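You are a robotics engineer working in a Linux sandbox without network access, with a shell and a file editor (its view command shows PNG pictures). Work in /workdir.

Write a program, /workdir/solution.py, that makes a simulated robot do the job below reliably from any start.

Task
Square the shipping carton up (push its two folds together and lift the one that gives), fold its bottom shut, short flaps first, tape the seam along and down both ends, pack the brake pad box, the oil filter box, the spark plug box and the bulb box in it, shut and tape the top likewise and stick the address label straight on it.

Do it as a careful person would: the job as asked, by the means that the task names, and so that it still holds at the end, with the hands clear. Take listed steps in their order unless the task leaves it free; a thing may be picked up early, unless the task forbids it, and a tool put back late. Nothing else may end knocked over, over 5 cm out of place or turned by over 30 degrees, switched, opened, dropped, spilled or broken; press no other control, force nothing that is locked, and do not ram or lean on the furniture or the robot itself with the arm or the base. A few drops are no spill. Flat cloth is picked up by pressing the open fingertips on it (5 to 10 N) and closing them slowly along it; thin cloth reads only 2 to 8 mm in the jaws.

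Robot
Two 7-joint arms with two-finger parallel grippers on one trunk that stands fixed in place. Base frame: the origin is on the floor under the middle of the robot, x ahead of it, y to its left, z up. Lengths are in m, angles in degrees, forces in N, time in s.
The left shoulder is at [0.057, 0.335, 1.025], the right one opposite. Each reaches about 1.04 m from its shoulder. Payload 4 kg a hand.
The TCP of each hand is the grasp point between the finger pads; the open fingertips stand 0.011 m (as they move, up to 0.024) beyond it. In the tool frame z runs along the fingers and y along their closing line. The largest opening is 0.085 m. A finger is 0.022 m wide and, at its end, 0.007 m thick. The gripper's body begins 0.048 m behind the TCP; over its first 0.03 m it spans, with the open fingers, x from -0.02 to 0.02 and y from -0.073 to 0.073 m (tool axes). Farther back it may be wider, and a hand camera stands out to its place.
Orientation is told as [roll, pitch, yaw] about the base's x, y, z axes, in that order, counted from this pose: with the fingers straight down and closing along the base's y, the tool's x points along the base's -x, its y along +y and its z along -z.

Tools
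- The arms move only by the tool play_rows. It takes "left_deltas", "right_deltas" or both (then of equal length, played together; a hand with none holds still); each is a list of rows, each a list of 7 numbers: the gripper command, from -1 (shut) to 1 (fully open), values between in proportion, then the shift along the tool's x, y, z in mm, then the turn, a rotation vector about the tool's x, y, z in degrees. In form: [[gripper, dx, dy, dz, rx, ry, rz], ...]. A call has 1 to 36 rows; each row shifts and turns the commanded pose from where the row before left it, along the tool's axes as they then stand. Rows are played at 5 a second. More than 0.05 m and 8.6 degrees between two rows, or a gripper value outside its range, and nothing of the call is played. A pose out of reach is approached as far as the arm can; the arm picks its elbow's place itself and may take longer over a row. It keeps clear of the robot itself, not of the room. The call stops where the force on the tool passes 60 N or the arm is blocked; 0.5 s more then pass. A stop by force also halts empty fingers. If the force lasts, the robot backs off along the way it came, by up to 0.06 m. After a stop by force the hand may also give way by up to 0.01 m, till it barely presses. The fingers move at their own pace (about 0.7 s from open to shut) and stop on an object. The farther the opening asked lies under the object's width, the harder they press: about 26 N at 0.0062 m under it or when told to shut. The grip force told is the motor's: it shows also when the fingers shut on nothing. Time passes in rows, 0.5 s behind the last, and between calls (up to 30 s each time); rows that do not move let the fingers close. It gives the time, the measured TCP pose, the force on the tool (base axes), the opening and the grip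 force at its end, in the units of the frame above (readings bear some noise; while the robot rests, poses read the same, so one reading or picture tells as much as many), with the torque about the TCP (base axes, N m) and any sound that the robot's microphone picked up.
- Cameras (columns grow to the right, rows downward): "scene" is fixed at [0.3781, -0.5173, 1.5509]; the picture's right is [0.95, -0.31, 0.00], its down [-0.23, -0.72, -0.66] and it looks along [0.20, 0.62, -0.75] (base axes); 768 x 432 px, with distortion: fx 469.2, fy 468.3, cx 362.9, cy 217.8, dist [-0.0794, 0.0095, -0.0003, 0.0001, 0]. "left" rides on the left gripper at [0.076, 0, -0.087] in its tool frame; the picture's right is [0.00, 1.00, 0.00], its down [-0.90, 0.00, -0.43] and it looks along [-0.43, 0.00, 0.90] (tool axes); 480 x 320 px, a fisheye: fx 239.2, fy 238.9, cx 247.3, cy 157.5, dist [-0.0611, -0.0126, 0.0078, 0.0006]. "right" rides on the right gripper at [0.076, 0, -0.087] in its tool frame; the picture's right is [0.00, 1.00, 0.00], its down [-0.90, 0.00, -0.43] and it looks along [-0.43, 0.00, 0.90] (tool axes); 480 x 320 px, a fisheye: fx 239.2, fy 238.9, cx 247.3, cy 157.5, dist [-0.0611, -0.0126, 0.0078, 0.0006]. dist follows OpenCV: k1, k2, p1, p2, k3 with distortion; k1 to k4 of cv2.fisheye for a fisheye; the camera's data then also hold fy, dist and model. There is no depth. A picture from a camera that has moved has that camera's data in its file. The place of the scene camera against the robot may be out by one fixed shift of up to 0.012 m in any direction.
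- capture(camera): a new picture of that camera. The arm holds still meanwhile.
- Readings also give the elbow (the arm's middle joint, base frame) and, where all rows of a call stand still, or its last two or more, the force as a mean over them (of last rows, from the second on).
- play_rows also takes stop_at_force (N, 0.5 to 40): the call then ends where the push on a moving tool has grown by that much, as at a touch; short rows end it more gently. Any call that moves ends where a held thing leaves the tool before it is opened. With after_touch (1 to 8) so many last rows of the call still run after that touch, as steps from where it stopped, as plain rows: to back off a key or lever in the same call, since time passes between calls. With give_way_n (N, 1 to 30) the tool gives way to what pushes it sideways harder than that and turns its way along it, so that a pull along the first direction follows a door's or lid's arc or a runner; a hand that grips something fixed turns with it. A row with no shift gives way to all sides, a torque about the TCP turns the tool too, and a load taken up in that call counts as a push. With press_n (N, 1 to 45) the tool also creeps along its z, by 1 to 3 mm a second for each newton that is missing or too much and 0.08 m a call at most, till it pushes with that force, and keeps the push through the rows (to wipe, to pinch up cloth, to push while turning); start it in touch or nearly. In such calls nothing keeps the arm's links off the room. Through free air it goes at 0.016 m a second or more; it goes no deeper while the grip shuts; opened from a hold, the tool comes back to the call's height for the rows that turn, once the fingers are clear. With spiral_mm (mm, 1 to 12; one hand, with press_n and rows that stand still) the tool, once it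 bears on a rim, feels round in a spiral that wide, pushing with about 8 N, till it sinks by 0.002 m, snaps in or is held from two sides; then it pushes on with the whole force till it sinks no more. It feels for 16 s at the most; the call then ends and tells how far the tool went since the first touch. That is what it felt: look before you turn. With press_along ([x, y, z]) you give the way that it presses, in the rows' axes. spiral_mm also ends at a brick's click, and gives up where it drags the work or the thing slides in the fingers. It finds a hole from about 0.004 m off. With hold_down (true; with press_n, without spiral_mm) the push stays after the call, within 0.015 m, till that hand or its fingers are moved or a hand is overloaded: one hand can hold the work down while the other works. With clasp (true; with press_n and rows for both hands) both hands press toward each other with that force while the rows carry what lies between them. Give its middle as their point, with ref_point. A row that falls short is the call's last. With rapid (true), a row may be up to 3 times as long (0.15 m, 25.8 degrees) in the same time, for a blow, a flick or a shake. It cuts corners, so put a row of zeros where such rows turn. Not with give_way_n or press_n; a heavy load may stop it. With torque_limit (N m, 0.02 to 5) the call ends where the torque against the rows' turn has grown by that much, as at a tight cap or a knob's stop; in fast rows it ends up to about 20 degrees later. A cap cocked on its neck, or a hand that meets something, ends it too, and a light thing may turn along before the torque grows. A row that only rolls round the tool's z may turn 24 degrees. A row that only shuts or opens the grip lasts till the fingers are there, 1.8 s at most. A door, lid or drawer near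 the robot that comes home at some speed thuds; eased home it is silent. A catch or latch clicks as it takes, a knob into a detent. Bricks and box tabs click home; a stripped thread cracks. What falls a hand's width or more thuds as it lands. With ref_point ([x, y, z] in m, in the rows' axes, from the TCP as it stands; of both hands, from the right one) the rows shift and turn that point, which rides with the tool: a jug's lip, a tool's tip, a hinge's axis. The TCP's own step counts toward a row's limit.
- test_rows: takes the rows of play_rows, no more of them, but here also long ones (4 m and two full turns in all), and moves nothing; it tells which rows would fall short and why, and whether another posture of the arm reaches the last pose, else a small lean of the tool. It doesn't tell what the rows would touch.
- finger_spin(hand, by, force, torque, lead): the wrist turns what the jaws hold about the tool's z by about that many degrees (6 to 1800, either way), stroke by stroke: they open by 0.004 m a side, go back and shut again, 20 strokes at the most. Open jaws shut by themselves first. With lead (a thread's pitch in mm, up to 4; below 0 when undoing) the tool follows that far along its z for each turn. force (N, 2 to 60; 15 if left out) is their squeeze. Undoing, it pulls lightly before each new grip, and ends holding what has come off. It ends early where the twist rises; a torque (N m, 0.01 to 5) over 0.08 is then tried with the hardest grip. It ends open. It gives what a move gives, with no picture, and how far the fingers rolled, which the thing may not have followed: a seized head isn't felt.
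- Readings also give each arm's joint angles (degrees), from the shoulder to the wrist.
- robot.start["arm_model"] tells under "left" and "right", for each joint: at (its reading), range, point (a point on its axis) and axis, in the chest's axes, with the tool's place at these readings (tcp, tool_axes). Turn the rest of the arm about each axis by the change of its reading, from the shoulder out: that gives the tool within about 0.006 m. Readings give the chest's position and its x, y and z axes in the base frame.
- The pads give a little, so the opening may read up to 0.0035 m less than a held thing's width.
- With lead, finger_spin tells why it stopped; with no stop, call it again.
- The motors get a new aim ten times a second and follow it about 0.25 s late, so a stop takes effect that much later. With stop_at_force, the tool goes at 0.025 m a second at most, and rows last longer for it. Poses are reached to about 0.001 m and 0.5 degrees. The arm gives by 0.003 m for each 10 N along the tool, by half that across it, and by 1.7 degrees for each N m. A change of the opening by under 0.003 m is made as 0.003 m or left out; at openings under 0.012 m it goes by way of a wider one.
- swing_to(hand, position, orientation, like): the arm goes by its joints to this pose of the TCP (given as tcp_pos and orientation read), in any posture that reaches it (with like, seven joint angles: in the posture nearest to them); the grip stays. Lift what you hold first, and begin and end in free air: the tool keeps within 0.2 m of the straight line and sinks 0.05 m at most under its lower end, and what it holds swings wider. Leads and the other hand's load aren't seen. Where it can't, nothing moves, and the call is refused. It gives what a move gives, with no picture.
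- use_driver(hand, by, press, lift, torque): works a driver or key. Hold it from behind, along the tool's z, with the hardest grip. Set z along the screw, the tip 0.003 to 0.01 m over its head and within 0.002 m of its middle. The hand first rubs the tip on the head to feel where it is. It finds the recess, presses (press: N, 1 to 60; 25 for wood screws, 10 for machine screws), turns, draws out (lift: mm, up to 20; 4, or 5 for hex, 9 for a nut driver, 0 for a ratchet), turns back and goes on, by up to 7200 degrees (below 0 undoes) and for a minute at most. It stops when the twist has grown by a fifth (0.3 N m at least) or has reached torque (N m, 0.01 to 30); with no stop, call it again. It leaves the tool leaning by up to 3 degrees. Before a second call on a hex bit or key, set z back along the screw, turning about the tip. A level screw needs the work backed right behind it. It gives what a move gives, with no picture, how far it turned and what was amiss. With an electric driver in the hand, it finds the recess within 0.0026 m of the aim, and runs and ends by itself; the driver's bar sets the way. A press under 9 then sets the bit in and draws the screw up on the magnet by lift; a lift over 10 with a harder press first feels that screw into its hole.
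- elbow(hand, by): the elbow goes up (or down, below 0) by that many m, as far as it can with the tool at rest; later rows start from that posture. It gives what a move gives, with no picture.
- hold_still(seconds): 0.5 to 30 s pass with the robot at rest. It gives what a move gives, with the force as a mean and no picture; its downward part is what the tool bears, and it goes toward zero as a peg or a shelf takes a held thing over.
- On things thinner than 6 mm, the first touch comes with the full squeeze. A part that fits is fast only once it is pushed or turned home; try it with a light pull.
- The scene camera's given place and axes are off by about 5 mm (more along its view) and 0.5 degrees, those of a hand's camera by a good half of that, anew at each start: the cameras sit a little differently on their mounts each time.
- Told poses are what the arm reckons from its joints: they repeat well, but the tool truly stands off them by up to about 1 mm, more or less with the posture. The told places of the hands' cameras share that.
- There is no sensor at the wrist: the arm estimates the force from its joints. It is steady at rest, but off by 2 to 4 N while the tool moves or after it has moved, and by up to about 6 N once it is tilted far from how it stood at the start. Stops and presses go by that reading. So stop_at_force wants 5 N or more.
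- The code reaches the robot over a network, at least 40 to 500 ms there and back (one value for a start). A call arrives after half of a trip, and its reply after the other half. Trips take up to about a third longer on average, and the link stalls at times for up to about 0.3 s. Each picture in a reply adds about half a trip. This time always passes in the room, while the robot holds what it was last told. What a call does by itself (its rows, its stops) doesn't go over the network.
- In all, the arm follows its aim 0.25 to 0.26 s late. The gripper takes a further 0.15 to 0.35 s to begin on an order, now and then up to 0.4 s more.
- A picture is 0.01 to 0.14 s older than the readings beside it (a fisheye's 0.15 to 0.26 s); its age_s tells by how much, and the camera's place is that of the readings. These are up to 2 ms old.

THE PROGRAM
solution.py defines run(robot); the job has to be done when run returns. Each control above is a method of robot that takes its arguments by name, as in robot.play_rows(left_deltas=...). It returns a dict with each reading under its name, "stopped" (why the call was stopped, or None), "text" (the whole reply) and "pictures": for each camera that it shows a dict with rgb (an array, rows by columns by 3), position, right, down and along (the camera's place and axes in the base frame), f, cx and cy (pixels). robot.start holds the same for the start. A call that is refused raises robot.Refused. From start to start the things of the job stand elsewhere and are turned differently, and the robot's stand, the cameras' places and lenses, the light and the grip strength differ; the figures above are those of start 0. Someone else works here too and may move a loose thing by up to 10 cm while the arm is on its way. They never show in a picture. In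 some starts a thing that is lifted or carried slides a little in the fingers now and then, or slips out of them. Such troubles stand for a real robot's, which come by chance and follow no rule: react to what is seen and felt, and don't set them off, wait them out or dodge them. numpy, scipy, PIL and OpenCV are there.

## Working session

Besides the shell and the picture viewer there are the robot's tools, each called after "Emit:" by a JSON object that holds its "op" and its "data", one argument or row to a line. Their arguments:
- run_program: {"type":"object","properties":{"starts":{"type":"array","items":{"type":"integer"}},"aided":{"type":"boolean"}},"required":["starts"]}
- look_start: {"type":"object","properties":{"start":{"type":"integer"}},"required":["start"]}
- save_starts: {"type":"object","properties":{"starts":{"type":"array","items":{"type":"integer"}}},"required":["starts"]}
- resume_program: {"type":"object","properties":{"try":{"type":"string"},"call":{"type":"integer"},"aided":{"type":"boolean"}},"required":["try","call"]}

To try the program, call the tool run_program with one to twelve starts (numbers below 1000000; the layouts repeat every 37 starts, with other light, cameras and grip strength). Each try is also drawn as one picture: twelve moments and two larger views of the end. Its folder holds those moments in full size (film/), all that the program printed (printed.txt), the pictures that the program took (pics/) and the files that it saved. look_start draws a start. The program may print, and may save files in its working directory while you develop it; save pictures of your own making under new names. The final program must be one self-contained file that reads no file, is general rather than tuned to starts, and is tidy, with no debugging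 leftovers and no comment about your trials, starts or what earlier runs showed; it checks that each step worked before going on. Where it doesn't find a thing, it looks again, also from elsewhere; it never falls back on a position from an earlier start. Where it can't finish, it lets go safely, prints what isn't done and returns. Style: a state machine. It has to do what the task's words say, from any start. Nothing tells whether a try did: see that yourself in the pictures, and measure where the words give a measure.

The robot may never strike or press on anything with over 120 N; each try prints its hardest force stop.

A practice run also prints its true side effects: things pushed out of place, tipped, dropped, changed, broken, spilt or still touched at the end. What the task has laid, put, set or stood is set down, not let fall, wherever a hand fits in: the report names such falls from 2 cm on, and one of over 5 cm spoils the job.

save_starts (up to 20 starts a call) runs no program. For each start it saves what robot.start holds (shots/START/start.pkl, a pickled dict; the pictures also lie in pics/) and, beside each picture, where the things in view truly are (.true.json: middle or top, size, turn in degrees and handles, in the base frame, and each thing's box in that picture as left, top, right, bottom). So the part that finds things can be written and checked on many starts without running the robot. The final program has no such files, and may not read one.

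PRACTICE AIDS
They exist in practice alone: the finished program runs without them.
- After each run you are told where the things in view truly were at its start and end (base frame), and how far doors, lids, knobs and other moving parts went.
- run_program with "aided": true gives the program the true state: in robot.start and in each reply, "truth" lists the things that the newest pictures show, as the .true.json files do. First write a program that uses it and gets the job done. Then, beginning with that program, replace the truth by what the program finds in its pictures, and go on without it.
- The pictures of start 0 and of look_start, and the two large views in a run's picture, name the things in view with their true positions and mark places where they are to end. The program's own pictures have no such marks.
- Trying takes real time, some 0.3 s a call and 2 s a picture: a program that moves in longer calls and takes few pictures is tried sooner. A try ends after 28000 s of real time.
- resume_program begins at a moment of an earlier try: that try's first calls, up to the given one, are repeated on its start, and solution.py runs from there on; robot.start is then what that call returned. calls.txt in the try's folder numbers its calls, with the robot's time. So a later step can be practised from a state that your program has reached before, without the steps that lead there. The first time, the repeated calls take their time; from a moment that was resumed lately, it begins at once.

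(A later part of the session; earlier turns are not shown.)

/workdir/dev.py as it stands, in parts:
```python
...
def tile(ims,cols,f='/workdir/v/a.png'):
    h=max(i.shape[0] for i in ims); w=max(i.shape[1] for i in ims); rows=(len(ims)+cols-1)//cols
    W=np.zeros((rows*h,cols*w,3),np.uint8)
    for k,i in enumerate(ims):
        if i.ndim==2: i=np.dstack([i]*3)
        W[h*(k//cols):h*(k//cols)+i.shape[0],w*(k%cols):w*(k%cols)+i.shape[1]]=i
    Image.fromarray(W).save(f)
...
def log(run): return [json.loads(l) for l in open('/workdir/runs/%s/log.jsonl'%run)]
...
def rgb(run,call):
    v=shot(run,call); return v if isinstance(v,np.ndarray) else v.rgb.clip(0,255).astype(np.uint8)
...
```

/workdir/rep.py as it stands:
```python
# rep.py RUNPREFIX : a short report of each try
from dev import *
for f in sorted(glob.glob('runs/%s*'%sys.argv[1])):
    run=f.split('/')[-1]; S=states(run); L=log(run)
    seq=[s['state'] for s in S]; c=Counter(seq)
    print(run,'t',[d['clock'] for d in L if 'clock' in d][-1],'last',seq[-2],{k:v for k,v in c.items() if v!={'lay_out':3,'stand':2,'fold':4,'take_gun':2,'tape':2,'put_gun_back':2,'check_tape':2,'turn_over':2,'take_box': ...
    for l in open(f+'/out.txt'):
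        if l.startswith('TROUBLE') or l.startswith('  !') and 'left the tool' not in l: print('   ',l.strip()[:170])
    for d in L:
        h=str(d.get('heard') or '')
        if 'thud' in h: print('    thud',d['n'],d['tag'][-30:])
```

Emit:
{"op": "run_program", "data": {
  "starts": [27,33,20,35,24,30,11,12],
  "aided": true
}}

```text
start 27: the program ran to its end; ended at 982 s after 402 calls; force stops 0; side effects: none; picture: runs/062_start27/film.png
truly, at the start (base frame, m): shipping carton middle [0.615, 0.01, 0.742], turned -90.0 degrees; brake pad box middle [0.503, 0.173, 0.755], turned -166.0 degrees; shipping carton inside top [0.572, 0.01, 0.818], turned -90.0 degrees; oil filter box middle [0.507, 0.302, 0.764], turned -110.0 degrees; spark plug box middle [0.626, 0.233, 0.753], turned -80.0 degrees; bulb box middle [0.611, 0.362, 0.759], turned -93.0 degrees; address label middle [0.753, 0.24, 0.815], turned -104.0 degrees; shipping carton back bottom flap middle [0.528, -0.14, 0.751], turned to 0.0 degrees (shut 90.0, open 0.0); shipping carton front bottom flap middle [0.528, 0.01, 0.742], turned to 0.0 degrees (shut 90.0, open 0.0); shipping carton right bottom flap middle [0.532, -0.175, 0.744], turned to -0.0 degrees (shut 90.0, open 0.0); shipping carton left bottom flap middle [0.532, 0.045, 0.748], turned to 0.0 degrees (shut 90.0, open 0.0); shipping carton back wall middle [0.614, -0.14, 0.751], turned to 178.0 degrees (shut 90.0, open 0.0); shipping carton right wall middle [0.614, -0.175, 0.744], turned to 2.0 degrees (shut 90.0, open 0.0); shipping carton left wall middle [0.615, 0.045, 0.748], turned to 2.0 degrees (shut 90.0, open 0.0); label feeder middle [0.756, 0.239, 0.777], turned -104.0 degrees; shipping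 carton back top flap middle [0.701, -0.14, 0.751], turned to 0.0 degrees (shut 90.0, open 0.0)
truly, at the end (base frame, m): shipping carton middle [0.583, -0.031, 0.79], turned -90.0 degrees; brake pad box middle [0.532, 0.025, 0.762], turned 90.0 degrees; oil filter box middle [0.476, -0.046, 0.77], turned 1.0 degrees; spark plug box middle [0.653, 0.236, 0.753], turned -83.0 degrees; bulb box middle [0.538, -0.098, 0.766], turned 90.0 degrees; address label middle [0.753, 0.24, 0.815], turned -104.0 degrees; shipping carton left top flap middle [0.506, 0.081, 0.872], turned to -0.0 degrees (shut 90.0, open 0.0); shipping carton right top flap middle [0.506, -0.143, 0.872], turned to 0.0 degrees (shut 90.0, open 0.0); label feeder middle [0.756, 0.239, 0.777], turned -104.0 degrees; shipping carton front top flap middle [0.583, -0.031, 0.876], turned to 0.1 degrees (shut 90.0, open 0.0); shipping carton left wall middle [0.506, 0.081, 0.79], turned to 89.8 degrees (shut 90.0, open 0.0); shipping carton right wall middle [0.506, -0.143, 0.79], turned to 89.8 degrees (shut 90.0, open 0.0); shipping carton back top flap middle [0.43, -0.031, 0.876], turned to 0.9 degrees (shut 90.0, open 0.0); shipping carton left bottom flap middle [0.506, 0.043, 0.746], turned to 89.9 degrees (shut 90.0, open 0.0); shipping carton right bottom flap middle [0.506, -0.105, 0.746], turned to 89.9 degrees (shut 90.0, open 0.0); shipping carton back wall middle [0.429, -0.031, 0.79], turned to 90.2 degrees (shut 90.0, open 0.0)
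truly, parts that move: shipping carton back bottom flap turns from 90 (shut) to 0 (open) degrees: 0 at the start, 0 to 90.3 on the way, 90.2 at the end; shipping carton front bottom flap turns from 90 (shut) to 0 (open) degrees: 0 at the start, 0 to 90.3 on the way, 90.2 at the end; shipping carton right bottom flap turns from 90 (shut) to 0 (open) degrees: -0 at the start, -0 to 94.6 on the way, 89.9 at the end; shipping carton left bottom flap turns from 90 (shut) to 0 (open) degrees: 0 at the start, 0 to 104.8 on the way, 89.9 at the end; shipping carton back wall turns from 90 (shut) to 0 (open) degrees: 178 at the start, 47 to 178 on the way, 90.2 at the end; shipping carton right wall turns from 90 (shut) to 0 (open) degrees: 2 at the start, 2 to 133 on the way, 89.8 at the end; shipping carton left wall turns from 90 (shut) to 0 (open) degrees: 2 at the start, 2 to 133 on the way, 89.8 at the end; shipping carton back top flap turns from 90 (shut) to 0 (open) degrees: 0 at the start, 0 to 1.7 on the way, 0.9 at the end
take_gun: the tape gun slipped out of the fingers
take_box: the oil filter box is not where it was
take_box: the fingers missed the spark plug box
take_box: the fingers missed the spark plug box
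take_box: the fingers missed the spark plug box
take_box: the fingers missed the spark plug box
take_box: the fingers missed the spark plug box
take_box: something is in the way of the spark plug box
take_box: something is in the way of the spark plug box
Not done: the job from the step "take box" on.

start 33: the program ran to its end; ended at 952 s after 441 calls; force stops 0; side effects: none; picture: runs/062_start33/film.png
truly, at the start (base frame, m): brake pad box middle [0.514, 0.267, 0.755], turned 1.0 degrees; shipping carton inside top [0.546, 0.106, 0.818], turned -102.0 degrees; oil filter box middle [0.499, 0.373, 0.764], turned -76.0 degrees; spark plug box middle [0.627, 0.279, 0.753], turned 176.0 degrees; bulb box middle [0.604, 0.383, 0.759], turned -113.0 degrees; address label middle [0.76, 0.315, 0.815], turned -72.0 degrees; shipping carton back bottom flap middle [0.472, -0.032, 0.751], turned to 0.0 degrees (shut 90.0, open 0.0); shipping carton right bottom flap middle [0.469, -0.067, 0.744], turned to -0.0 degrees (shut 90.0, open 0.0); shipping carton back wall middle [0.557, -0.049, 0.751], turned to 178.0 degrees (shut 90.0, open 0.0); shipping carton front bottom flap middle [0.502, 0.115, 0.742], turned to 0.0 degrees (shut 90.0, open 0.0); shipping carton right wall middle [0.55, -0.084, 0.744], turned to 2.0 degrees (shut 90.0, open 0.0); shipping carton left bottom flap middle [0.513, 0.149, 0.748], turned to 0.0 degrees (shut 90.0, open 0.0); shipping carton left wall middle [0.594, 0.132, 0.748], turned to 2.0 degrees (shut 90.0, open 0.0); label feeder middle [0.763, 0.316, 0.777], turned -72.0 degrees; shipping carton back top flap middle [0.641, -0.066, 0.751], turned to 0.0 degrees (shut 90.0, open 0.0); shipping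 carton right top flap middle [0.63, -0.1, 0.744], turned to -0.0 degrees (shut 90.0, open 0.0)
truly, at the end (base frame, m): shipping carton middle [0.611, -0.005, 0.79], turned -91.0 degrees; address label middle [0.573, -0.009, 0.84], turned 179.0 degrees; red tape gun middle [0.712, -0.308, 0.769], turned 3.0 degrees; shipping carton left top flap middle [0.535, 0.07, 0.834], turned to 90.0 degrees (shut 90.0, open 0.0); shipping carton back top flap middle [0.495, -0.004, 0.838], turned to 90.2 degrees (shut 90.0, open 0.0); shipping carton right wall middle [0.533, -0.116, 0.79], turned to 89.9 degrees (shut 90.0, open 0.0); shipping carton front top flap middle [0.573, -0.004, 0.838], turned to 90.3 degrees (shut 90.0, open 0.0); shipping carton right top flap middle [0.533, -0.078, 0.834], turned to 90.0 degrees (shut 90.0, open 0.0); shipping carton back wall middle [0.457, -0.003, 0.79], turned to 90.1 degrees (shut 90.0, open 0.0); polishing cloth middle [0.973, -0.401, 0.757], its own corners [[0.946, -0.259, 0.741], [0.953, -0.381, 0.741], [0.91, -0.521, 0.741], [1.068, -0.501, 0.741]], 33% lying open; label feeder middle [0.749, 0.313, 0.777], turned -73.0 degrees; green work shorts middle [0.951, -0.066, 0.77], its own corners (two of the hem, then the upper outer ends) [[0.902, -0.057, 0.741], [0.906, -0.168, 0.741], [1.024, -0.189, 0.744], [1.048, -0.048, 0.743]], the middle of its top edge [0.974, -0.146, 0.741], 19% lying open
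truly, parts that move: shipping carton back bottom flap turns from 90 (shut) to 0 (open) degrees: 0 at the start, 0 to 90.3 on the way, 90 at the end; shipping carton right bottom flap turns from 90 (shut) to 0 (open) degrees: -0 at the start, -0 to 94.2 on the way, 89.7 at the end; shipping carton back wall turns from 90 (shut) to 0 (open) degrees: 178 at the start, 47.2 to 178 on the way, 90.1 at the end; shipping carton front bottom flap turns from 90 (shut) to 0 (open) degrees: 0 at the start, 0 to 90.3 on the way, 90 at the end; shipping carton right wall turns from 90 (shut) to 0 (open) degrees: 2 at the start, 2 to 132.8 on the way, 89.9 at the end; shipping carton left bottom flap turns from 90 (shut) to 0 (open) degrees: 0 at the start, 0 to 104.9 on the way, 89.7 at the end; shipping carton left wall turns from 90 (shut) to 0 (open) degrees: 2 at the start, 2 to 132.8 on the way, 89.9 at the end; shipping carton back top flap turns from 90 (shut) to 0 (open) degrees: 0 at the start, -0.4 to 90.3 on the way, 90.2 at the end

start 20: the program ran to its end; ended at 1001 s after 423 calls; force stops 0; side effects: none; picture: runs/062_start20/film.png
truly, at the start (base frame, m): brake pad box middle [0.517, 0.218, 0.755], turned -17.0 degrees; shipping carton inside top [0.528, 0.032, 0.818], turned -82.0 degrees; oil filter box middle [0.506, 0.334, 0.764], turned -95.0 degrees; spark plug box middle [0.609, 0.237, 0.753], turned -83.0 degrees; bulb box middle [0.6, 0.368, 0.759], turned -89.0 degrees; address label middle [0.784, 0.194, 0.815], turned -96.0 degrees; shipping carton back bottom flap middle [0.506, -0.123, 0.751], turned to 0.0 degrees (shut 90.0, open 0.0); shipping carton front bottom flap middle [0.484, 0.025, 0.742], turned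 to 0.0 degrees (shut 90.0, open 0.0); shipping carton right bottom flap middle [0.515, -0.157, 0.744], turned to -0.0 degrees (shut 90.0, open 0.0); shipping carton left bottom flap middle [0.483, 0.061, 0.748], turned to 0.0 degrees (shut 90.0, open 0.0); shipping carton back wall middle [0.592, -0.11, 0.751], turned to 178.0 degrees (shut 90.0, open 0.0); shipping carton right wall middle [0.597, -0.145, 0.744], turned to 2.0 degrees (shut 90.0, open 0.0); shipping carton left wall middle [0.565, 0.073, 0.748], turned to 2.0 degrees (shut 90.0, open 0.0); shipping carton back top flap middle [0.677, -0.098, 0.751], turned to 0.0 degrees (shut 90.0, open 0.0); shipping carton front top flap middle [0.655, 0.05, 0.742], turned to 0.0 degrees (shut 90.0, open 0.0); shipping carton right top flap middle [0.678, -0.133, 0.744], turned to -0.0 degrees (shut 90.0, open 0.0)
truly, at the end (base frame, m): shipping carton middle [0.621, -0.088, 0.79], turned -90.0 degrees; address label middle [0.585, -0.091, 0.84], turned 179.0 degrees; red tape gun middle [0.719, -0.37, 0.769], turned 8.0 degrees; shipping carton left top flap middle [0.545, -0.014, 0.834], turned to 90.0 degrees (shut 90.0, open 0.0); shipping carton back top flap middle [0.505, -0.088, 0.838], turned to 90.2 degrees (shut 90.0, open 0.0); shipping carton right wall middle [0.543, -0.2, 0.79], turned to 89.9 degrees (shut 90.0, open 0.0); shipping carton right top flap middle [0.543, -0.162, 0.834], turned to 90.0 degrees (shut 90.0, open 0.0); shipping carton front top flap middle [0.583, -0.088, 0.838], turned to 90.3 degrees (shut 90.0, open 0.0); shipping carton back wall middle [0.467, -0.087, 0.79], turned to 90.1 degrees (shut 90.0, open 0.0); polishing cloth middle [0.973, -0.451, 0.757], its own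 corners [[0.946, -0.309, 0.741], [0.953, -0.431, 0.741], [0.91, -0.571, 0.741], [1.068, -0.551, 0.741]], 33% lying open; label feeder middle [0.772, 0.194, 0.777], turned -96.0 degrees; green work shorts middle [0.951, -0.116, 0.77], its own corners (two of the hem, then the upper outer ends) [[0.902, -0.107, 0.741], [0.906, -0.218, 0.741], [1.024, -0.239, 0.744], [1.048, -0.098, 0.743]], the middle of its top edge [0.974, -0.196, 0.741], 19% lying open
truly, parts that move: shipping carton back bottom flap turns from 90 (shut) to 0 (open) degrees: 0 at the start, 0 to 90.3 on the way, 90 at the end; shipping carton front bottom flap turns from 90 (shut) to 0 (open) degrees: 0 at the start, 0 to 90.3 on the way, 90 at the end; shipping carton right bottom flap turns from 90 (shut) to 0 (open) degrees: -0 at the start, -0 to 94.9 on the way, 89.7 at the end; shipping carton left bottom flap turns from 90 (shut) to 0 (open) degrees: 0 at the start, 0 to 104.9 on the way, 89.7 at the end; shipping carton back wall turns from 90 (shut) to 0 (open) degrees: 178 at the start, 47.3 to 178 on the way, 90.1 at the end; shipping carton right wall turns from 90 (shut) to 0 (open) degrees: 2 at the start, 2 to 132.7 on the way, 89.9 at the end; shipping carton left wall turns from 90 (shut) to 0 (open) degrees: 2 at the start, 2 to 132.7 on the way, 89.9 at the end; shipping carton back top flap turns from 90 (shut) to 0 (open) degrees: 0 at the start, -0.8 to 90.3 on the way, 90.2 at the end

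start 35: the program ran to its end; ended at 1177 s after 504 calls; force stops 0; side effects: none; picture: runs/062_start35/film.png
truly, at the start (base frame, m): brake pad box middle [0.497, 0.213, 0.755], turned -27.0 degrees; shipping carton inside top [0.572, 0.01, 0.818], turned -90.0 degrees; oil filter box middle [0.525, 0.326, 0.764], turned -104.0 degrees; spark plug box middle [0.609, 0.19, 0.753], turned 81.0 degrees; bulb box middle [0.599, 0.313, 0.759], turned -98.0 degrees; address label middle [0.743, 0.211, 0.815], turned -107.0 degrees; shipping carton left bottom flap middle [0.532, 0.045, 0.748], turned to 0.0 degrees (shut 90.0, open 0.0); shipping carton back bottom flap middle [0.528, -0.14, 0.751], turned to 0.0 degrees (shut 90.0, open 0.0); label feeder middle [0.746, 0.21, 0.777], turned -107.0 degrees; shipping carton front bottom flap middle [0.528, 0.01, 0.742], turned to 0.0 degrees (shut 90.0, open 0.0); shipping carton right bottom flap middle [0.532, -0.175, 0.744], turned to -0.0 degrees (shut 90.0, open 0.0); shipping carton left wall middle [0.615, 0.045, 0.748], turned to 2.0 degrees (shut 90.0, open 0.0)
truly, at the end (base frame, m): shipping carton middle [0.626, -0.125, 0.79], turned -91.0 degrees; address label middle [0.587, -0.127, 0.84], turned 178.0 degrees; red tape gun middle [0.649, -0.435, 0.769], turned -15.0 degrees; shipping carton left top flap middle [0.55, -0.05, 0.834], turned to 90.0 degrees (shut 90.0, open 0.0); shipping carton right wall middle [0.546, -0.235, 0.79], turned to 89.8 degrees (shut 90.0, open 0.0); shipping carton back top flap middle [0.51, -0.123, 0.838], turned to 90.2 degrees (shut 90.0, open 0.0); shipping carton right top flap middle [0.547, -0.197, 0.834], turned to 90.0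 degrees (shut 90.0, open 0.0); shipping carton front top flap middle [0.587, -0.124, 0.838], turned to 90.3 degrees (shut 90.0, open 0.0); shipping carton back wall middle [0.472, -0.122, 0.79], turned to 90.2 degrees (shut 90.0, open 0.0); label feeder middle [0.732, 0.213, 0.777], turned -107.0 degrees; polishing cloth middle [0.973, -0.451, 0.757], its own corners [[0.946, -0.309, 0.741], [0.953, -0.431, 0.741], [0.91, -0.571, 0.741], [1.068, -0.551, 0.741]], 33% lying open
truly, parts that move: shipping carton left bottom flap turns from 90 (shut) to 0 (open) degrees: 0 at the start, 0 to 104.3 on the way, 89.7 at the end; shipping carton back bottom flap turns from 90 (shut) to 0 (open) degrees: 0 at the start, 0 to 90.3 on the way, 90 at the end; shipping carton front bottom flap turns from 90 (shut) to 0 (open) degrees: 0 at the start, 0 to 90.3 on the way, 90 at the end; shipping carton right bottom flap turns from 90 (shut) to 0 (open) degrees: -0 at the start, -0 to 96.6 on the way, 89.7 at the end; shipping carton left wall turns from 90 (shut) to 0 (open) degrees: 2 at the start, 2 to 132.9 on the way, 89.8 at the end; shipping carton left top flap turns from 90 (shut) to 0 (open) degrees: 0 at the start, 0 to 104.5 on the way, 90 at the end; shipping carton front top flap turns from 90 (shut) to 0 (open) degrees: 0 at the start, -0.7 to 90.3 on the way, 90.3 at the end; shipping carton back wall turns from 90 (shut) to 0 (open) degrees: 178 at the start, 47.1 to 178 on the way, 90.2 at the end
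take_box: the fingers missed the spark plug box
take_box: the fingers missed the spark plug box
take_box: the fingers missed the spark plug box
take_box: the spark plug box slipped out of the fingers
take_box: the spark plug box slipped out of the fingers

start 24: the program ran to its end; ended at 796 s after 363 calls; force stops 0; side effects: none; picture: runs/062_start24/film.png
truly, at the start (base frame, m): brake pad box middle [0.5, 0.23, 0.755], turned -72.0 degrees; shipping carton inside top [0.572, 0.01, 0.818], turned -90.0 degrees; oil filter box middle [0.512, 0.354, 0.764], turned -104.0 degrees; spark plug box middle [0.615, 0.208, 0.753], turned -68.0 degrees; bulb box middle [0.612, 0.356, 0.759], turned -95.0 degrees; address label middle [0.725, 0.218, 0.815], turned -100.0 degrees; shipping carton back bottom flap middle [0.528, -0.14, 0.751], turned to 0.0 degrees (shut 90.0, open 0.0); shipping carton right bottom flap middle [0.532, -0.175, 0.744], turned to -0.0 degrees (shut 90.0, open 0.0); shipping carton back wall middle [0.614, -0.14, 0.751], turned to 178.0 degrees (shut 90.0, open 0.0); shipping carton right wall middle [0.614, -0.175, 0.744], turned to 2.0 degrees (shut 90.0, open 0.0); shipping carton front bottom flap middle [0.528, 0.01, 0.742], turned to 0.0 degrees (shut 90.0, open 0.0); shipping carton back top flap middle [0.701, -0.14, 0.751], turned to 0.0 degrees (shut 90.0, open 0.0); shipping carton right top flap middle [0.697, -0.175, 0.744], turned to -0.0 degrees (shut 90.0, open 0.0); shipping carton left bottom flap middle [0.532, 0.045, 0.748], turned to 0.0 degrees (shut 90.0, open 0.0); shipping carton left wall middle [0.615, 0.045, 0.748], turned to 2.0 degrees (shut 90.0, open 0.0); shipping carton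 front top flap middle [0.701, 0.01, 0.742], turned to 0.0 degrees (shut 90.0, open 0.0)
truly, at the end (base frame, m): shipping carton middle [0.586, -0.005, 0.79], turned -90.0 degrees; brake pad box middle [0.535, 0.051, 0.762], turned -91.0 degrees; oil filter box middle [0.474, -0.02, 0.77], turned 1.0 degrees; spark plug box middle [0.626, 0.211, 0.753], turned -76.0 degrees; address label middle [0.725, 0.218, 0.815], turned -100.0 degrees; shipping carton left top flap middle [0.51, 0.107, 0.872], turned to -0.0 degrees (shut 90.0, open 0.0); shipping carton front top flap middle [0.586, -0.005, 0.876], turned to 0.6 degrees (shut 90.0, open 0.0); shipping carton right top flap middle [0.509, -0.117, 0.872], turned to 0.0 degrees (shut 90.0, open 0.0); shipping carton left wall middle [0.51, 0.107, 0.79], turned to 89.8 degrees (shut 90.0, open 0.0); label feeder middle [0.728, 0.217, 0.777], turned -100.0 degrees; shipping carton back top flap middle [0.433, -0.005, 0.876], turned to 0.8 degrees (shut 90.0, open 0.0); shipping carton right wall middle [0.509, -0.117, 0.79], turned to 89.8 degrees (shut 90.0, open 0.0); shipping carton left bottom flap middle [0.51, 0.069, 0.746], turned to 89.9 degrees (shut 90.0, open 0.0); shipping carton back wall middle [0.433, -0.005, 0.79], turned to 90.2 degrees (shut 90.0, open 0.0); carton leaflet middle [0.942, 0.24, 0.873], turned -86.0 degrees; red tape gun middle [0.669, -0.396, 0.769], turned -18.0 degrees
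truly, parts that move: shipping carton back bottom flap turns from 90 (shut) to 0 (open) degrees: 0 at the start, 0 to 90.3 on the way, 90.2 at the end; shipping carton right bottom flap turns from 90 (shut) to 0 (open) degrees: -0 at the start, -0 to 94.7 on the way, 89.9 at the end; shipping carton back wall turns from 90 (shut) to 0 (open) degrees: 178 at the start, 47.4 to 178 on the way, 90.2 at the end; shipping carton right wall turns from 90 (shut) to 0 (open) degrees: 2 at the start, 2 to 132.6 on the way, 89.8 at the end; shipping carton front bottom flap turns from 90 (shut) to 0 (open) degrees: 0 at the start, 0 to 90.3 on the way, 90.2 at the end; shipping carton back top flap turns from 90 (shut) to 0 (open) degrees: 0 at the start, 0 to 2.3 on the way, 0.8 at the end; shipping carton right top flap turns from 90 (shut) to 0 (open) degrees: -0 at the start, -0 to -0 on the way, 0 at the end; shipping carton left bottom flap turns from 90 (shut) to 0 (open) degrees: 0 at the start, 0 to 104.5 on the way, 89.9 at the end
take_box: the fingers missed the spark plug box
take_box: the fingers missed the spark plug box
take_box: the fingers missed the spark plug box
take_box: something is in the way of the spark plug box
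take_box: something is in the way of the spark plug box
take_box: something is in the way of the spark plug box
take_box: something is in the way of the spark plug box
Not done: the job from the step "take box" on.

start 30: the program ran to its end; ended at 891 s after 420 calls; force stops 0; side effects: none; picture: runs/062_start30/film.png
truly, at the start (base frame, m): shipping carton middle [0.566, -0.015, 0.742], turned -96.0 degrees; brake pad box middle [0.535, 0.204, 0.755], turned 104.0 degrees; shipping carton inside top [0.524, -0.011, 0.818], turned -96.0 degrees; oil filter box middle [0.522, 0.326, 0.764], turned -78.0 degrees; spark plug box middle [0.62, 0.171, 0.753], turned -87.0 degrees; bulb box middle [0.61, 0.339, 0.759], turned -80.0 degrees; address label middle [0.759, 0.27, 0.815], turned -116.0 degrees; shipping carton back wall middle [0.551, -0.164, 0.751], turned to 178.0 degrees (shut 90.0, open 0.0); shipping carton back bottom flap middle [0.465, -0.156, 0.751], turned to 0.0 degrees (shut 90.0, open 0.0); shipping carton right wall middle [0.547, -0.199, 0.744], turned to 2.0 degrees (shut 90.0, open 0.0); shipping carton right bottom flap middle [0.465, -0.191, 0.744], turned to -0.0 degrees (shut 90.0, open 0.0); shipping carton back top flap middle [0.637, -0.173, 0.751], turned to 0.0 degrees (shut 90.0, open 0.0); shipping carton right top flap middle [0.629, -0.208, 0.744], turned to -0.0 degrees (shut 90.0, open 0.0); shipping carton front bottom flap middle [0.48, -0.007, 0.742], turned to 0.0 degrees (shut 90.0, open 0.0); shipping carton left wall middle [0.57, 0.02, 0.748], turned to 2.0 degrees (shut 90.0, open 0.0); shipping carton left bottom flap middle [0.487, 0.028, 0.748], turned to 0.0 degrees (shut 90.0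, open 0.0)
truly, at the end (base frame, m): shipping carton middle [0.621, -0.112, 0.79], turned -91.0 degrees; address label middle [0.583, -0.113, 0.84], turned 179.0 degrees; red tape gun middle [0.645, -0.411, 0.769], turned -3.0 degrees; shipping carton left top flap middle [0.545, -0.038, 0.834], turned to 90.0 degrees (shut 90.0, open 0.0); shipping carton right wall middle [0.543, -0.224, 0.79], turned to 89.8 degrees (shut 90.0, open 0.0); shipping carton right top flap middle [0.544, -0.185, 0.834], turned to 90.0 degrees (shut 90.0, open 0.0); shipping carton back top flap middle [0.506, -0.112, 0.838], turned to 90.2 degrees (shut 90.0, open 0.0); shipping carton front top flap middle [0.583, -0.112, 0.838], turned to 90.3 degrees (shut 90.0, open 0.0); shipping carton back wall middle [0.468, -0.111, 0.79], turned to 90.2 degrees (shut 90.0, open 0.0); label feeder middle [0.748, 0.272, 0.777], turned -117.0 degrees
truly, parts that move: shipping carton back wall turns from 90 (shut) to 0 (open) degrees: 178 at the start, 47.3 to 178 on the way, 90.2 at the end; shipping carton back bottom flap turns from 90 (shut) to 0 (open) degrees: 0 at the start, 0 to 90.3 on the way, 90 at the end; shipping carton right wall turns from 90 (shut) to 0 (open) degrees: 2 at the start, 2 to 132.7 on the way, 89.8 at the end; shipping carton right bottom flap turns from 90 (shut) to 0 (open) degrees: -0 at the start, -0 to 93.7 on the way, 89.7 at the end; shipping carton back top flap turns from 90 (shut) to 0 (open) degrees: 0 at the start, -0.6 to 90.3 on the way, 90.2 at the end; shipping carton right top flap turns from 90 (shut) to 0 (open) degrees: -0 at the start, -0 to 93.4 on the way, 90 at the end; shipping carton front bottom flap turns from 90 (shut) to 0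 (open) degrees: 0 at the start, 0 to 90.3 on the way, 90 at the end; shipping carton left wall turns from 90 (shut) to 0 (open) degrees: 2 at the start, 2 to 132.7 on the way, 89.8 at the end

start 11: the program ran to its end; ended at 925 s after 433 calls; force stops 0; side effects: none; picture: runs/062_start11/film.png
truly, at the start (base frame, m): shipping carton middle [0.619, -0.017, 0.742], turned -87.0 degrees; brake pad box middle [0.56, 0.228, 0.755], turned -163.0 degrees; shipping carton inside top [0.577, -0.019, 0.818], turned -87.0 degrees; oil filter box middle [0.557, 0.315, 0.764], turned -97.0 degrees; spark plug box middle [0.669, 0.237, 0.753], turned -147.0 degrees; bulb box middle [0.635, 0.35, 0.759], turned -86.0 degrees; address label middle [0.827, 0.273, 0.815], turned -73.0 degrees; shipping carton back bottom flap middle [0.54, -0.171, 0.751], turned to 0.0 degrees (shut 90.0, open 0.0); shipping carton right bottom flap middle [0.546, -0.206, 0.744], turned to -0.0 degrees (shut 90.0, open 0.0); shipping carton back wall middle [0.626, -0.167, 0.751], turned to 178.0 degrees (shut 90.0, open 0.0); shipping carton front bottom flap middle [0.533, -0.021, 0.742], turned to 0.0 degrees (shut 90.0, open 0.0); shipping carton right wall middle [0.628, -0.202, 0.744], turned to 2.0 degrees (shut 90.0, open 0.0); shipping carton left bottom flap middle [0.535, 0.014, 0.748], turned to 0.0 degrees (shut 90.0, open 0.0); shipping carton left wall middle [0.617, 0.018, 0.748], turned to 2.0 degrees (shut 90.0, open 0.0); shipping carton back top flap middle [0.712, -0.163, 0.751], turned to 0.0 degrees (shut 90.0, open 0.0); shipping carton right top flap middle [0.71, -0.198, 0.744], turned to -0.0 degrees (shut 90.0, open 0.0)
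truly, at the end (base frame, m): shipping carton middle [0.672, -0.062, 0.79], turned -90.0 degrees; address label middle [0.634, -0.066, 0.84], turned 178.0 degrees; red tape gun middle [0.673, -0.384, 0.769], turned 11.0 degrees; shipping carton left top flap middle [0.595, 0.012, 0.834], turned to 90.0 degrees (shut 90.0, open 0.0); shipping carton back top flap middle [0.556, -0.062, 0.838], turned to 90.2 degrees (shut 90.0, open 0.0); shipping carton left wall middle [0.595, 0.05, 0.79], turned to 89.9 degrees (shut 90.0, open 0.0); shipping carton front top flap middle [0.633, -0.062, 0.838], turned to 90.3 degrees (shut 90.0, open 0.0); shipping carton right wall middle [0.594, -0.174, 0.79], turned to 89.9 degrees (shut 90.0, open 0.0); shipping carton right top flap middle [0.595, -0.135, 0.834], turned to 90.0 degrees (shut 90.0, open 0.0); shipping carton back wall middle [0.518, -0.062, 0.79], turned to 90.1 degrees (shut 90.0, open 0.0); label feeder middle [0.816, 0.271, 0.777], turned -74.0 degrees
truly, parts that move: shipping carton back bottom flap turns from 90 (shut) to 0 (open) degrees: 0 at the start, 0 to 90.3 on the way, 90 at the end; shipping carton right bottom flap turns from 90 (shut) to 0 (open) degrees: -0 at the start, -0 to 93.7 on the way, 89.7 at the end; shipping carton back wall turns from 90 (shut) to 0 (open) degrees: 178 at the start, 46.9 to 178 on the way, 90.1 at the end; shipping carton front bottom flap turns from 90 (shut) to 0 (open) degrees: 0 at the start, 0 to 90.3 on the way, 90 at the end; shipping carton right wall turns from 90 (shut) to 0 (open) degrees: 2 at the start, 2 to 133.1 on the way, 89.9 at the end; shipping carton left bottom flap turns from 90 (shut) to 0 (open) degrees: 0 at the start, 0 to 104.4 on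 the way, 89.7 at the end; shipping carton left wall turns from 90 (shut) to 0 (open) degrees: 2 at the start, 2 to 133.1 on the way, 89.9 at the end; shipping carton back top flap turns from 90 (shut) to 0 (open) degrees: 0 at the start, -1.3 to 90.3 on the way, 90.2 at the end
take_box: the spark plug box slipped out of the fingers

start 12: the program ran to its end; ended at 996 s after 421 calls; force stops 0; side effects: none; picture: runs/062_start12/film.png
truly, at the start (base frame, m): shipping carton middle [0.602, 0.039, 0.742], turned -88.0 degrees; brake pad box middle [0.497, 0.236, 0.755], turned -85.0 degrees; shipping carton inside top [0.56, 0.037, 0.818], turned -88.0 degrees; oil filter box middle [0.518, 0.35, 0.764], turned -108.0 degrees; spark plug box middle [0.608, 0.227, 0.753], turned 110.0 degrees; bulb box middle [0.593, 0.374, 0.759], turned -87.0 degrees; address label middle [0.735, 0.224, 0.815], turned -81.0 degrees; shipping carton back bottom flap middle [0.522, -0.114, 0.751], turned to 0.0 degrees (shut 90.0, open 0.0); shipping carton right bottom flap middle [0.527, -0.149, 0.744], turned to -0.0 degrees (shut 90.0, open 0.0); shipping carton front bottom flap middle [0.516, 0.035, 0.742], turned to 0.0 degrees (shut 90.0, open 0.0); shipping carton left bottom flap middle [0.519, 0.071, 0.748], turned to 0.0 degrees (shut 90.0, open 0.0); shipping carton back wall middle [0.608, -0.111, 0.751], turned to 178.0 degrees (shut 90.0, open 0.0); shipping carton right wall middle [0.61, -0.146, 0.744], turned to 2.0 degrees (shut 90.0, open 0.0); shipping carton left wall middle [0.601, 0.074, 0.748], turned to 2.0 degrees (shut 90.0, open 0.0); label feeder middle [0.738, 0.225, 0.777], turned -81.0 degrees; shipping carton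 back top flap middle [0.695, -0.108, 0.751], turned to 0.0 degrees (shut 90.0, open 0.0)
truly, at the end (base frame, m): shipping carton middle [0.62, -0.06, 0.79], turned -91.0 degrees; address label middle [0.584, -0.062, 0.84], turned 179.0 degrees; red tape gun middle [0.686, -0.331, 0.769], turned -1.0 degrees; shipping carton left top flap middle [0.544, 0.015, 0.834], turned to 90.0 degrees (shut 90.0, open 0.0); shipping carton right wall middle [0.542, -0.171, 0.79], turned to 89.9 degrees (shut 90.0, open 0.0); shipping carton right top flap middle [0.542, -0.133, 0.834], turned to 90.0 degrees (shut 90.0, open 0.0); shipping carton back top flap middle [0.504, -0.059, 0.838], turned to 90.2 degrees (shut 90.0, open 0.0); shipping carton left wall middle [0.544, 0.053, 0.79], turned to 89.9 degrees (shut 90.0, open 0.0); shipping carton front top flap middle [0.582, -0.059, 0.838], turned to 90.3 degrees (shut 90.0, open 0.0); shipping carton back wall middle [0.466, -0.058, 0.79], turned to 90.1 degrees (shut 90.0, open 0.0); label feeder middle [0.724, 0.223, 0.777], turned -81.0 degrees; polishing cloth middle [0.973, -0.451, 0.757], its own corners [[0.946, -0.309, 0.741], [0.953, -0.431, 0.741], [0.91, -0.571, 0.741], [1.068, -0.551, 0.741]], 33% lying open
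truly, parts that move: shipping carton back bottom flap turns from 90 (shut) to 0 (open) degrees: 0 at the start, 0 to 90.3 on the way, 90 at the end; shipping carton right bottom flap turns from 90 (shut) to 0 (open) degrees: -0 at the start, -0 to 98 on the way, 89.7 at the end; shipping carton front bottom flap turns from 90 (shut) to 0 (open) degrees: 0 at the start, 0 to 90.3 on the way, 90 at the end; shipping carton left bottom flap turns from 90 (shut) to 0 (open) degrees: 0 at the start, 0 to 104.9 on the way, 89.7 at the end; shipping carton back wall turns from 90 (shut) to 0 (open) degrees: 178 at the start, 46.8 to 178 on the way, 90.1 at the end; shipping carton right wall turns from 90 (shut) to 0 (open) degrees: 2 at the start, 2 to 133.2 on the way, 89.9 at the end; shipping carton left wall turns from 90 (shut) to 0 (open) degrees: 2 at the start, 2 to 133.2 on the way, 89.9 at the end; shipping carton back top flap turns from 90 (shut) to 0 (open) degrees: 0 at the start, -1.5 to 90.3 on the way, 90.2 at the end
```

```bash
cd /workdir && sed -i "s/'tape':2,/'tape':2,'leave_seam':2,/" rep.py && python3 rep.py 062 | cut -c1-150; grep -n "spark\|TROUBLE" runs/062_start24/out.txt | sed -n 4,16p | cut -c1-190
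```

```text
062_start11 t 924.7 last tidy_up {'take_box': 5}
    TROUBLE 251 the spark plug box slipped out of the fingers [('take_box', 1466), ('move', 316), ('play', 338)]
062_start12 t 995.6 last tidy_up {}
062_start20 t 1000.4 last tidy_up {}
062_start24 t 795.6 last take_box {'fold': 2, 'take_gun': 1, 'tape': 1, 'leave_seam': 1, 'put_gun_back': 1, 'check_tape': 1, 'take_box': 10, 'pack_box
    ! 210 work:1580/state:1660/pack_box:1476  row 6 (left hand): the force on the tool changed by as much as was asked; the commanded pose now lies on
    TROUBLE 277 the fingers missed the spark plug box [('take_box', 1465), ('grasp', 388)]
    TROUBLE 293 the fingers missed the spark plug box [('take_box', 1465), ('grasp', 388)]
    TROUBLE 309 the fingers missed the spark plug box [('take_box', 1465), ('grasp', 388)]
    ! 324 work:1580/state:1660/take_box:1463  row 1 (left hand): the force on the tool changed by as much as was asked; the commanded pose now lies on
    TROUBLE 324 something is in the way of the spark plug box [('take_box', 1464)]
    ! 336 work:1580/state:1660/take_box:1463  row 2 (left hand): the force on the tool changed by as much as was asked; the commanded pose now lies on
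    TROUBLE 336 something is in the way of the spark plug box [('take_box', 1464)]
    ! 348 work:1580/state:1660/take_box:1463  row 1 (left hand): the force on the tool changed by as much as was asked; the commanded pose now lies on
    TROUBLE 348 something is in the way of the spark plug box [('take_box', 1464)]
    ! 360 work:1580/state:1660/take_box:1463  row 2 (left hand): the force on the tool changed by as much as was asked; the commanded pose now lies on
    TROUBLE 360 something is in the way of the spark plug box [('take_box', 1464)]
062_start27 t 982.1 last take_box {'fold': 2, 'tape': 1, 'leave_seam': 1, 'put_gun_back': 1, 'check_tape': 1, 'take_box': 11, 'pack_box': 3, 'check_pa
    TROUBLE 98 the tape gun slipped out of the fingers [('take_gun', 1376), ('lift_gun', 1260), ('move', 316)]
    TROUBLE 221 the oil filter box is not where it was [('take_box', 1462), ('expect', 1122)]
    TROUBLE 311 the fingers missed the spark plug box [('take_box', 1465), ('grasp', 388)]
    TROUBLE 325 the fingers missed the spark plug box [('take_box', 1465), ('grasp', 388)]
    TROUBLE 340 the fingers missed the spark plug box [('take_box', 1465), ('grasp', 388)]
    TROUBLE 356 the fingers missed the spark plug box [('take_box', 1465), ('grasp', 388)]
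    TROUBLE 371 the fingers missed the spark plug box [('take_box', 1465), ('grasp', 388)]
    ! 385 work:1580/state:1660/take_box:1463  row 1 (left hand): the force on the tool changed by as much as was asked; the commanded pose now lies on
    TROUBLE 385 something is in the way of the spark plug box [('take_box', 1464)]
    ! 397 work:1580/state:1660/take_box:1463  row 1 (left hand): the force on the tool changed by as much as was asked; the commanded pose now lies on
    TROUBLE 397 something is in the way of the spark plug box [('take_box', 1464)]
062_start30 t 890.3 last tidy_up {}
    ! 209 work:1580/state:1660/pack_box:1476  row 6 (left hand): the force on the tool changed by as much as was asked; the commanded pose now lies on
062_start33 t 952.1 last tidy_up {}
062_start35 t 1176.2 last tidy_up {'take_box': 9}
    TROUBLE 278 the fingers missed the spark plug box [('take_box', 1465), ('grasp', 388)]
    TROUBLE 293 the fingers missed the spark plug box [('take_box', 1465), ('grasp', 388)]
    TROUBLE 307 the fingers missed the spark plug box [('take_box', 1465), ('grasp', 388)]
    TROUBLE 321 the spark plug box slipped out of the fingers [('take_box', 1466), ('move', 316), ('play', 338)]
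    TROUBLE 334 the spark plug box slipped out of the fingers [('take_box', 1466), ('move', 316), ('play', 338)]
    thud 334 :1580/state:1660/take_box:1466
76:   see 250 spark plug box [0.6142, 0.2088, 0.753, 111.9627] [0.08 0.03 0.03] 0.95 | true ([0.615, 0.208, 0.753], -68.0, 0, '')
82:   see 270 spark plug box [0.6141, 0.2083, 0.753, 112.1022] [0.08 0.03 0.03] 0.94 | true ([0.615, 0.208, 0.753], -68.0, 0, '')
84:TROUBLE 277 the fingers missed the spark plug box [('take_box', 1465), ('grasp', 388)]
87:   see 286 spark plug box [0.6178, 0.2096, 0.753, 109.0623] [0.08 0.03 0.03] 0.94 | true ([0.619, 0.209, 0.753], -71.0, 0, '')
89:TROUBLE 293 the fingers missed the spark plug box [('take_box', 1465), ('grasp', 388)]
92:   see 302 spark plug box [0.6213, 0.2107, 0.753, 106.1581] [0.08 0.03 0.03] 0.94 | true ([0.622, 0.21, 0.753], -74.0, 0, '')
94:TROUBLE 309 the fingers missed the spark plug box [('take_box', 1465), ('grasp', 388)]
97:   see 318 spark plug box [0.6176, 0.2435, 0.753, 101.8174] [0.08 0.03 0.03] 0.22 | true ([0.626, 0.211, 0.753], -76.0, 0, '')
98:   see 320 spark plug box [0.6264, 0.2113, 0.753, -75.6424] [0.08 0.03 0.03] 0.93 | true ([0.626, 0.211, 0.753], -76.0, 0, '')
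101:TROUBLE 324 something is in the way of the spark plug box [('take_box', 1464)]
104:   see 332 spark plug box [0.6253, 0.2109, 0.753, -76.3574] [0.08 0.03 0.03] 0.53 | true ([0.626, 0.211, 0.753], -76.0, 0, '')
107:TROUBLE 336 something is in the way of the spark plug box [('take_box', 1464)]
110:   see 344 spark plug box [0.6248, 0.2107, 0.753, -76.5377] [0.08 0.03 0.03] 0.54 | true ([0.626, 0.211, 0.753], -76.0, 0, '')
```

```bash
cd /workdir && cat > t.py <<'E'
from dev import *
run='062_start24'
L=log(run)
for d in L:
    if 271<=d['n']<=279 and 'left_tcp_pos' in d: print(d['n'],d['name'],d['tag'][-22:],d['left_tcp_pos'],d['left_orientation'],d['left_gripper_width'],d['left_grasp_force'],d['left_force'])
caps=[d['n'] for d in L if d['name']=='capture' and 268<=d['n']<=335 and d['kw']['camera']=='left']
print(caps)
tile([rgb(run,n) for n in (270,274,318,320,323,332)],3)
E
python3 t.py
```

```text
271 swing_to ate:1660/take_box:1460 [0.548, 0.2191, 0.9845] [28.1, -4.6, -70.0] 0.0851 0.0 [0.6, 1.1, 0.4]
272 play_rows ate:1660/take_box:1460 [0.548, 0.2188, 0.9842] [28.1, -4.5, -70.5] 0.0453 0.0 [1.0, 1.2, 0.7]
273 play_rows ate:1660/take_box:1461 [0.5746, 0.2211, 0.824] [28.1, -4.5, -70.5] 0.0453 0.0 [-0.5, 1.9, 0.6]
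275 play_rows ate:1660/take_box:1463 [0.5977, 0.2267, 0.7797] [28.1, -4.5, -70.4] 0.0453 0.2 [-1.1, 1.2, -0.3]
276 play_rows ate:1660/take_box:1465 [0.5981, 0.2265, 0.7816] [28.3, -4.5, -70.5] 0.0223 1.3 [-1.6, 2.3, 3.0]
277 play_rows ate:1660/take_box:1465 [0.598, 0.2265, 0.7806] [28.3, -4.5, -70.5] 0.0345 0.0 [-1.5, 2.4, -0.5]
278 play_rows work:1583/recover:1558 [0.5846, 0.2233, 1.0497] [28.2, -4.6, -70.5] 0.0345 0.0 [-0.5, 1.8, 0.5]
279 play_rows work:1583/recover:1558 [0.5848, 0.2236, 1.0492] [28.2, -4.5, -70.5] 0.0345 0.0 [-0.4, 2.2, 0.2]
[270, 274, 282, 286, 290, 298, 302, 306, 314, 318, 320, 323, 328, 332, 335]
```

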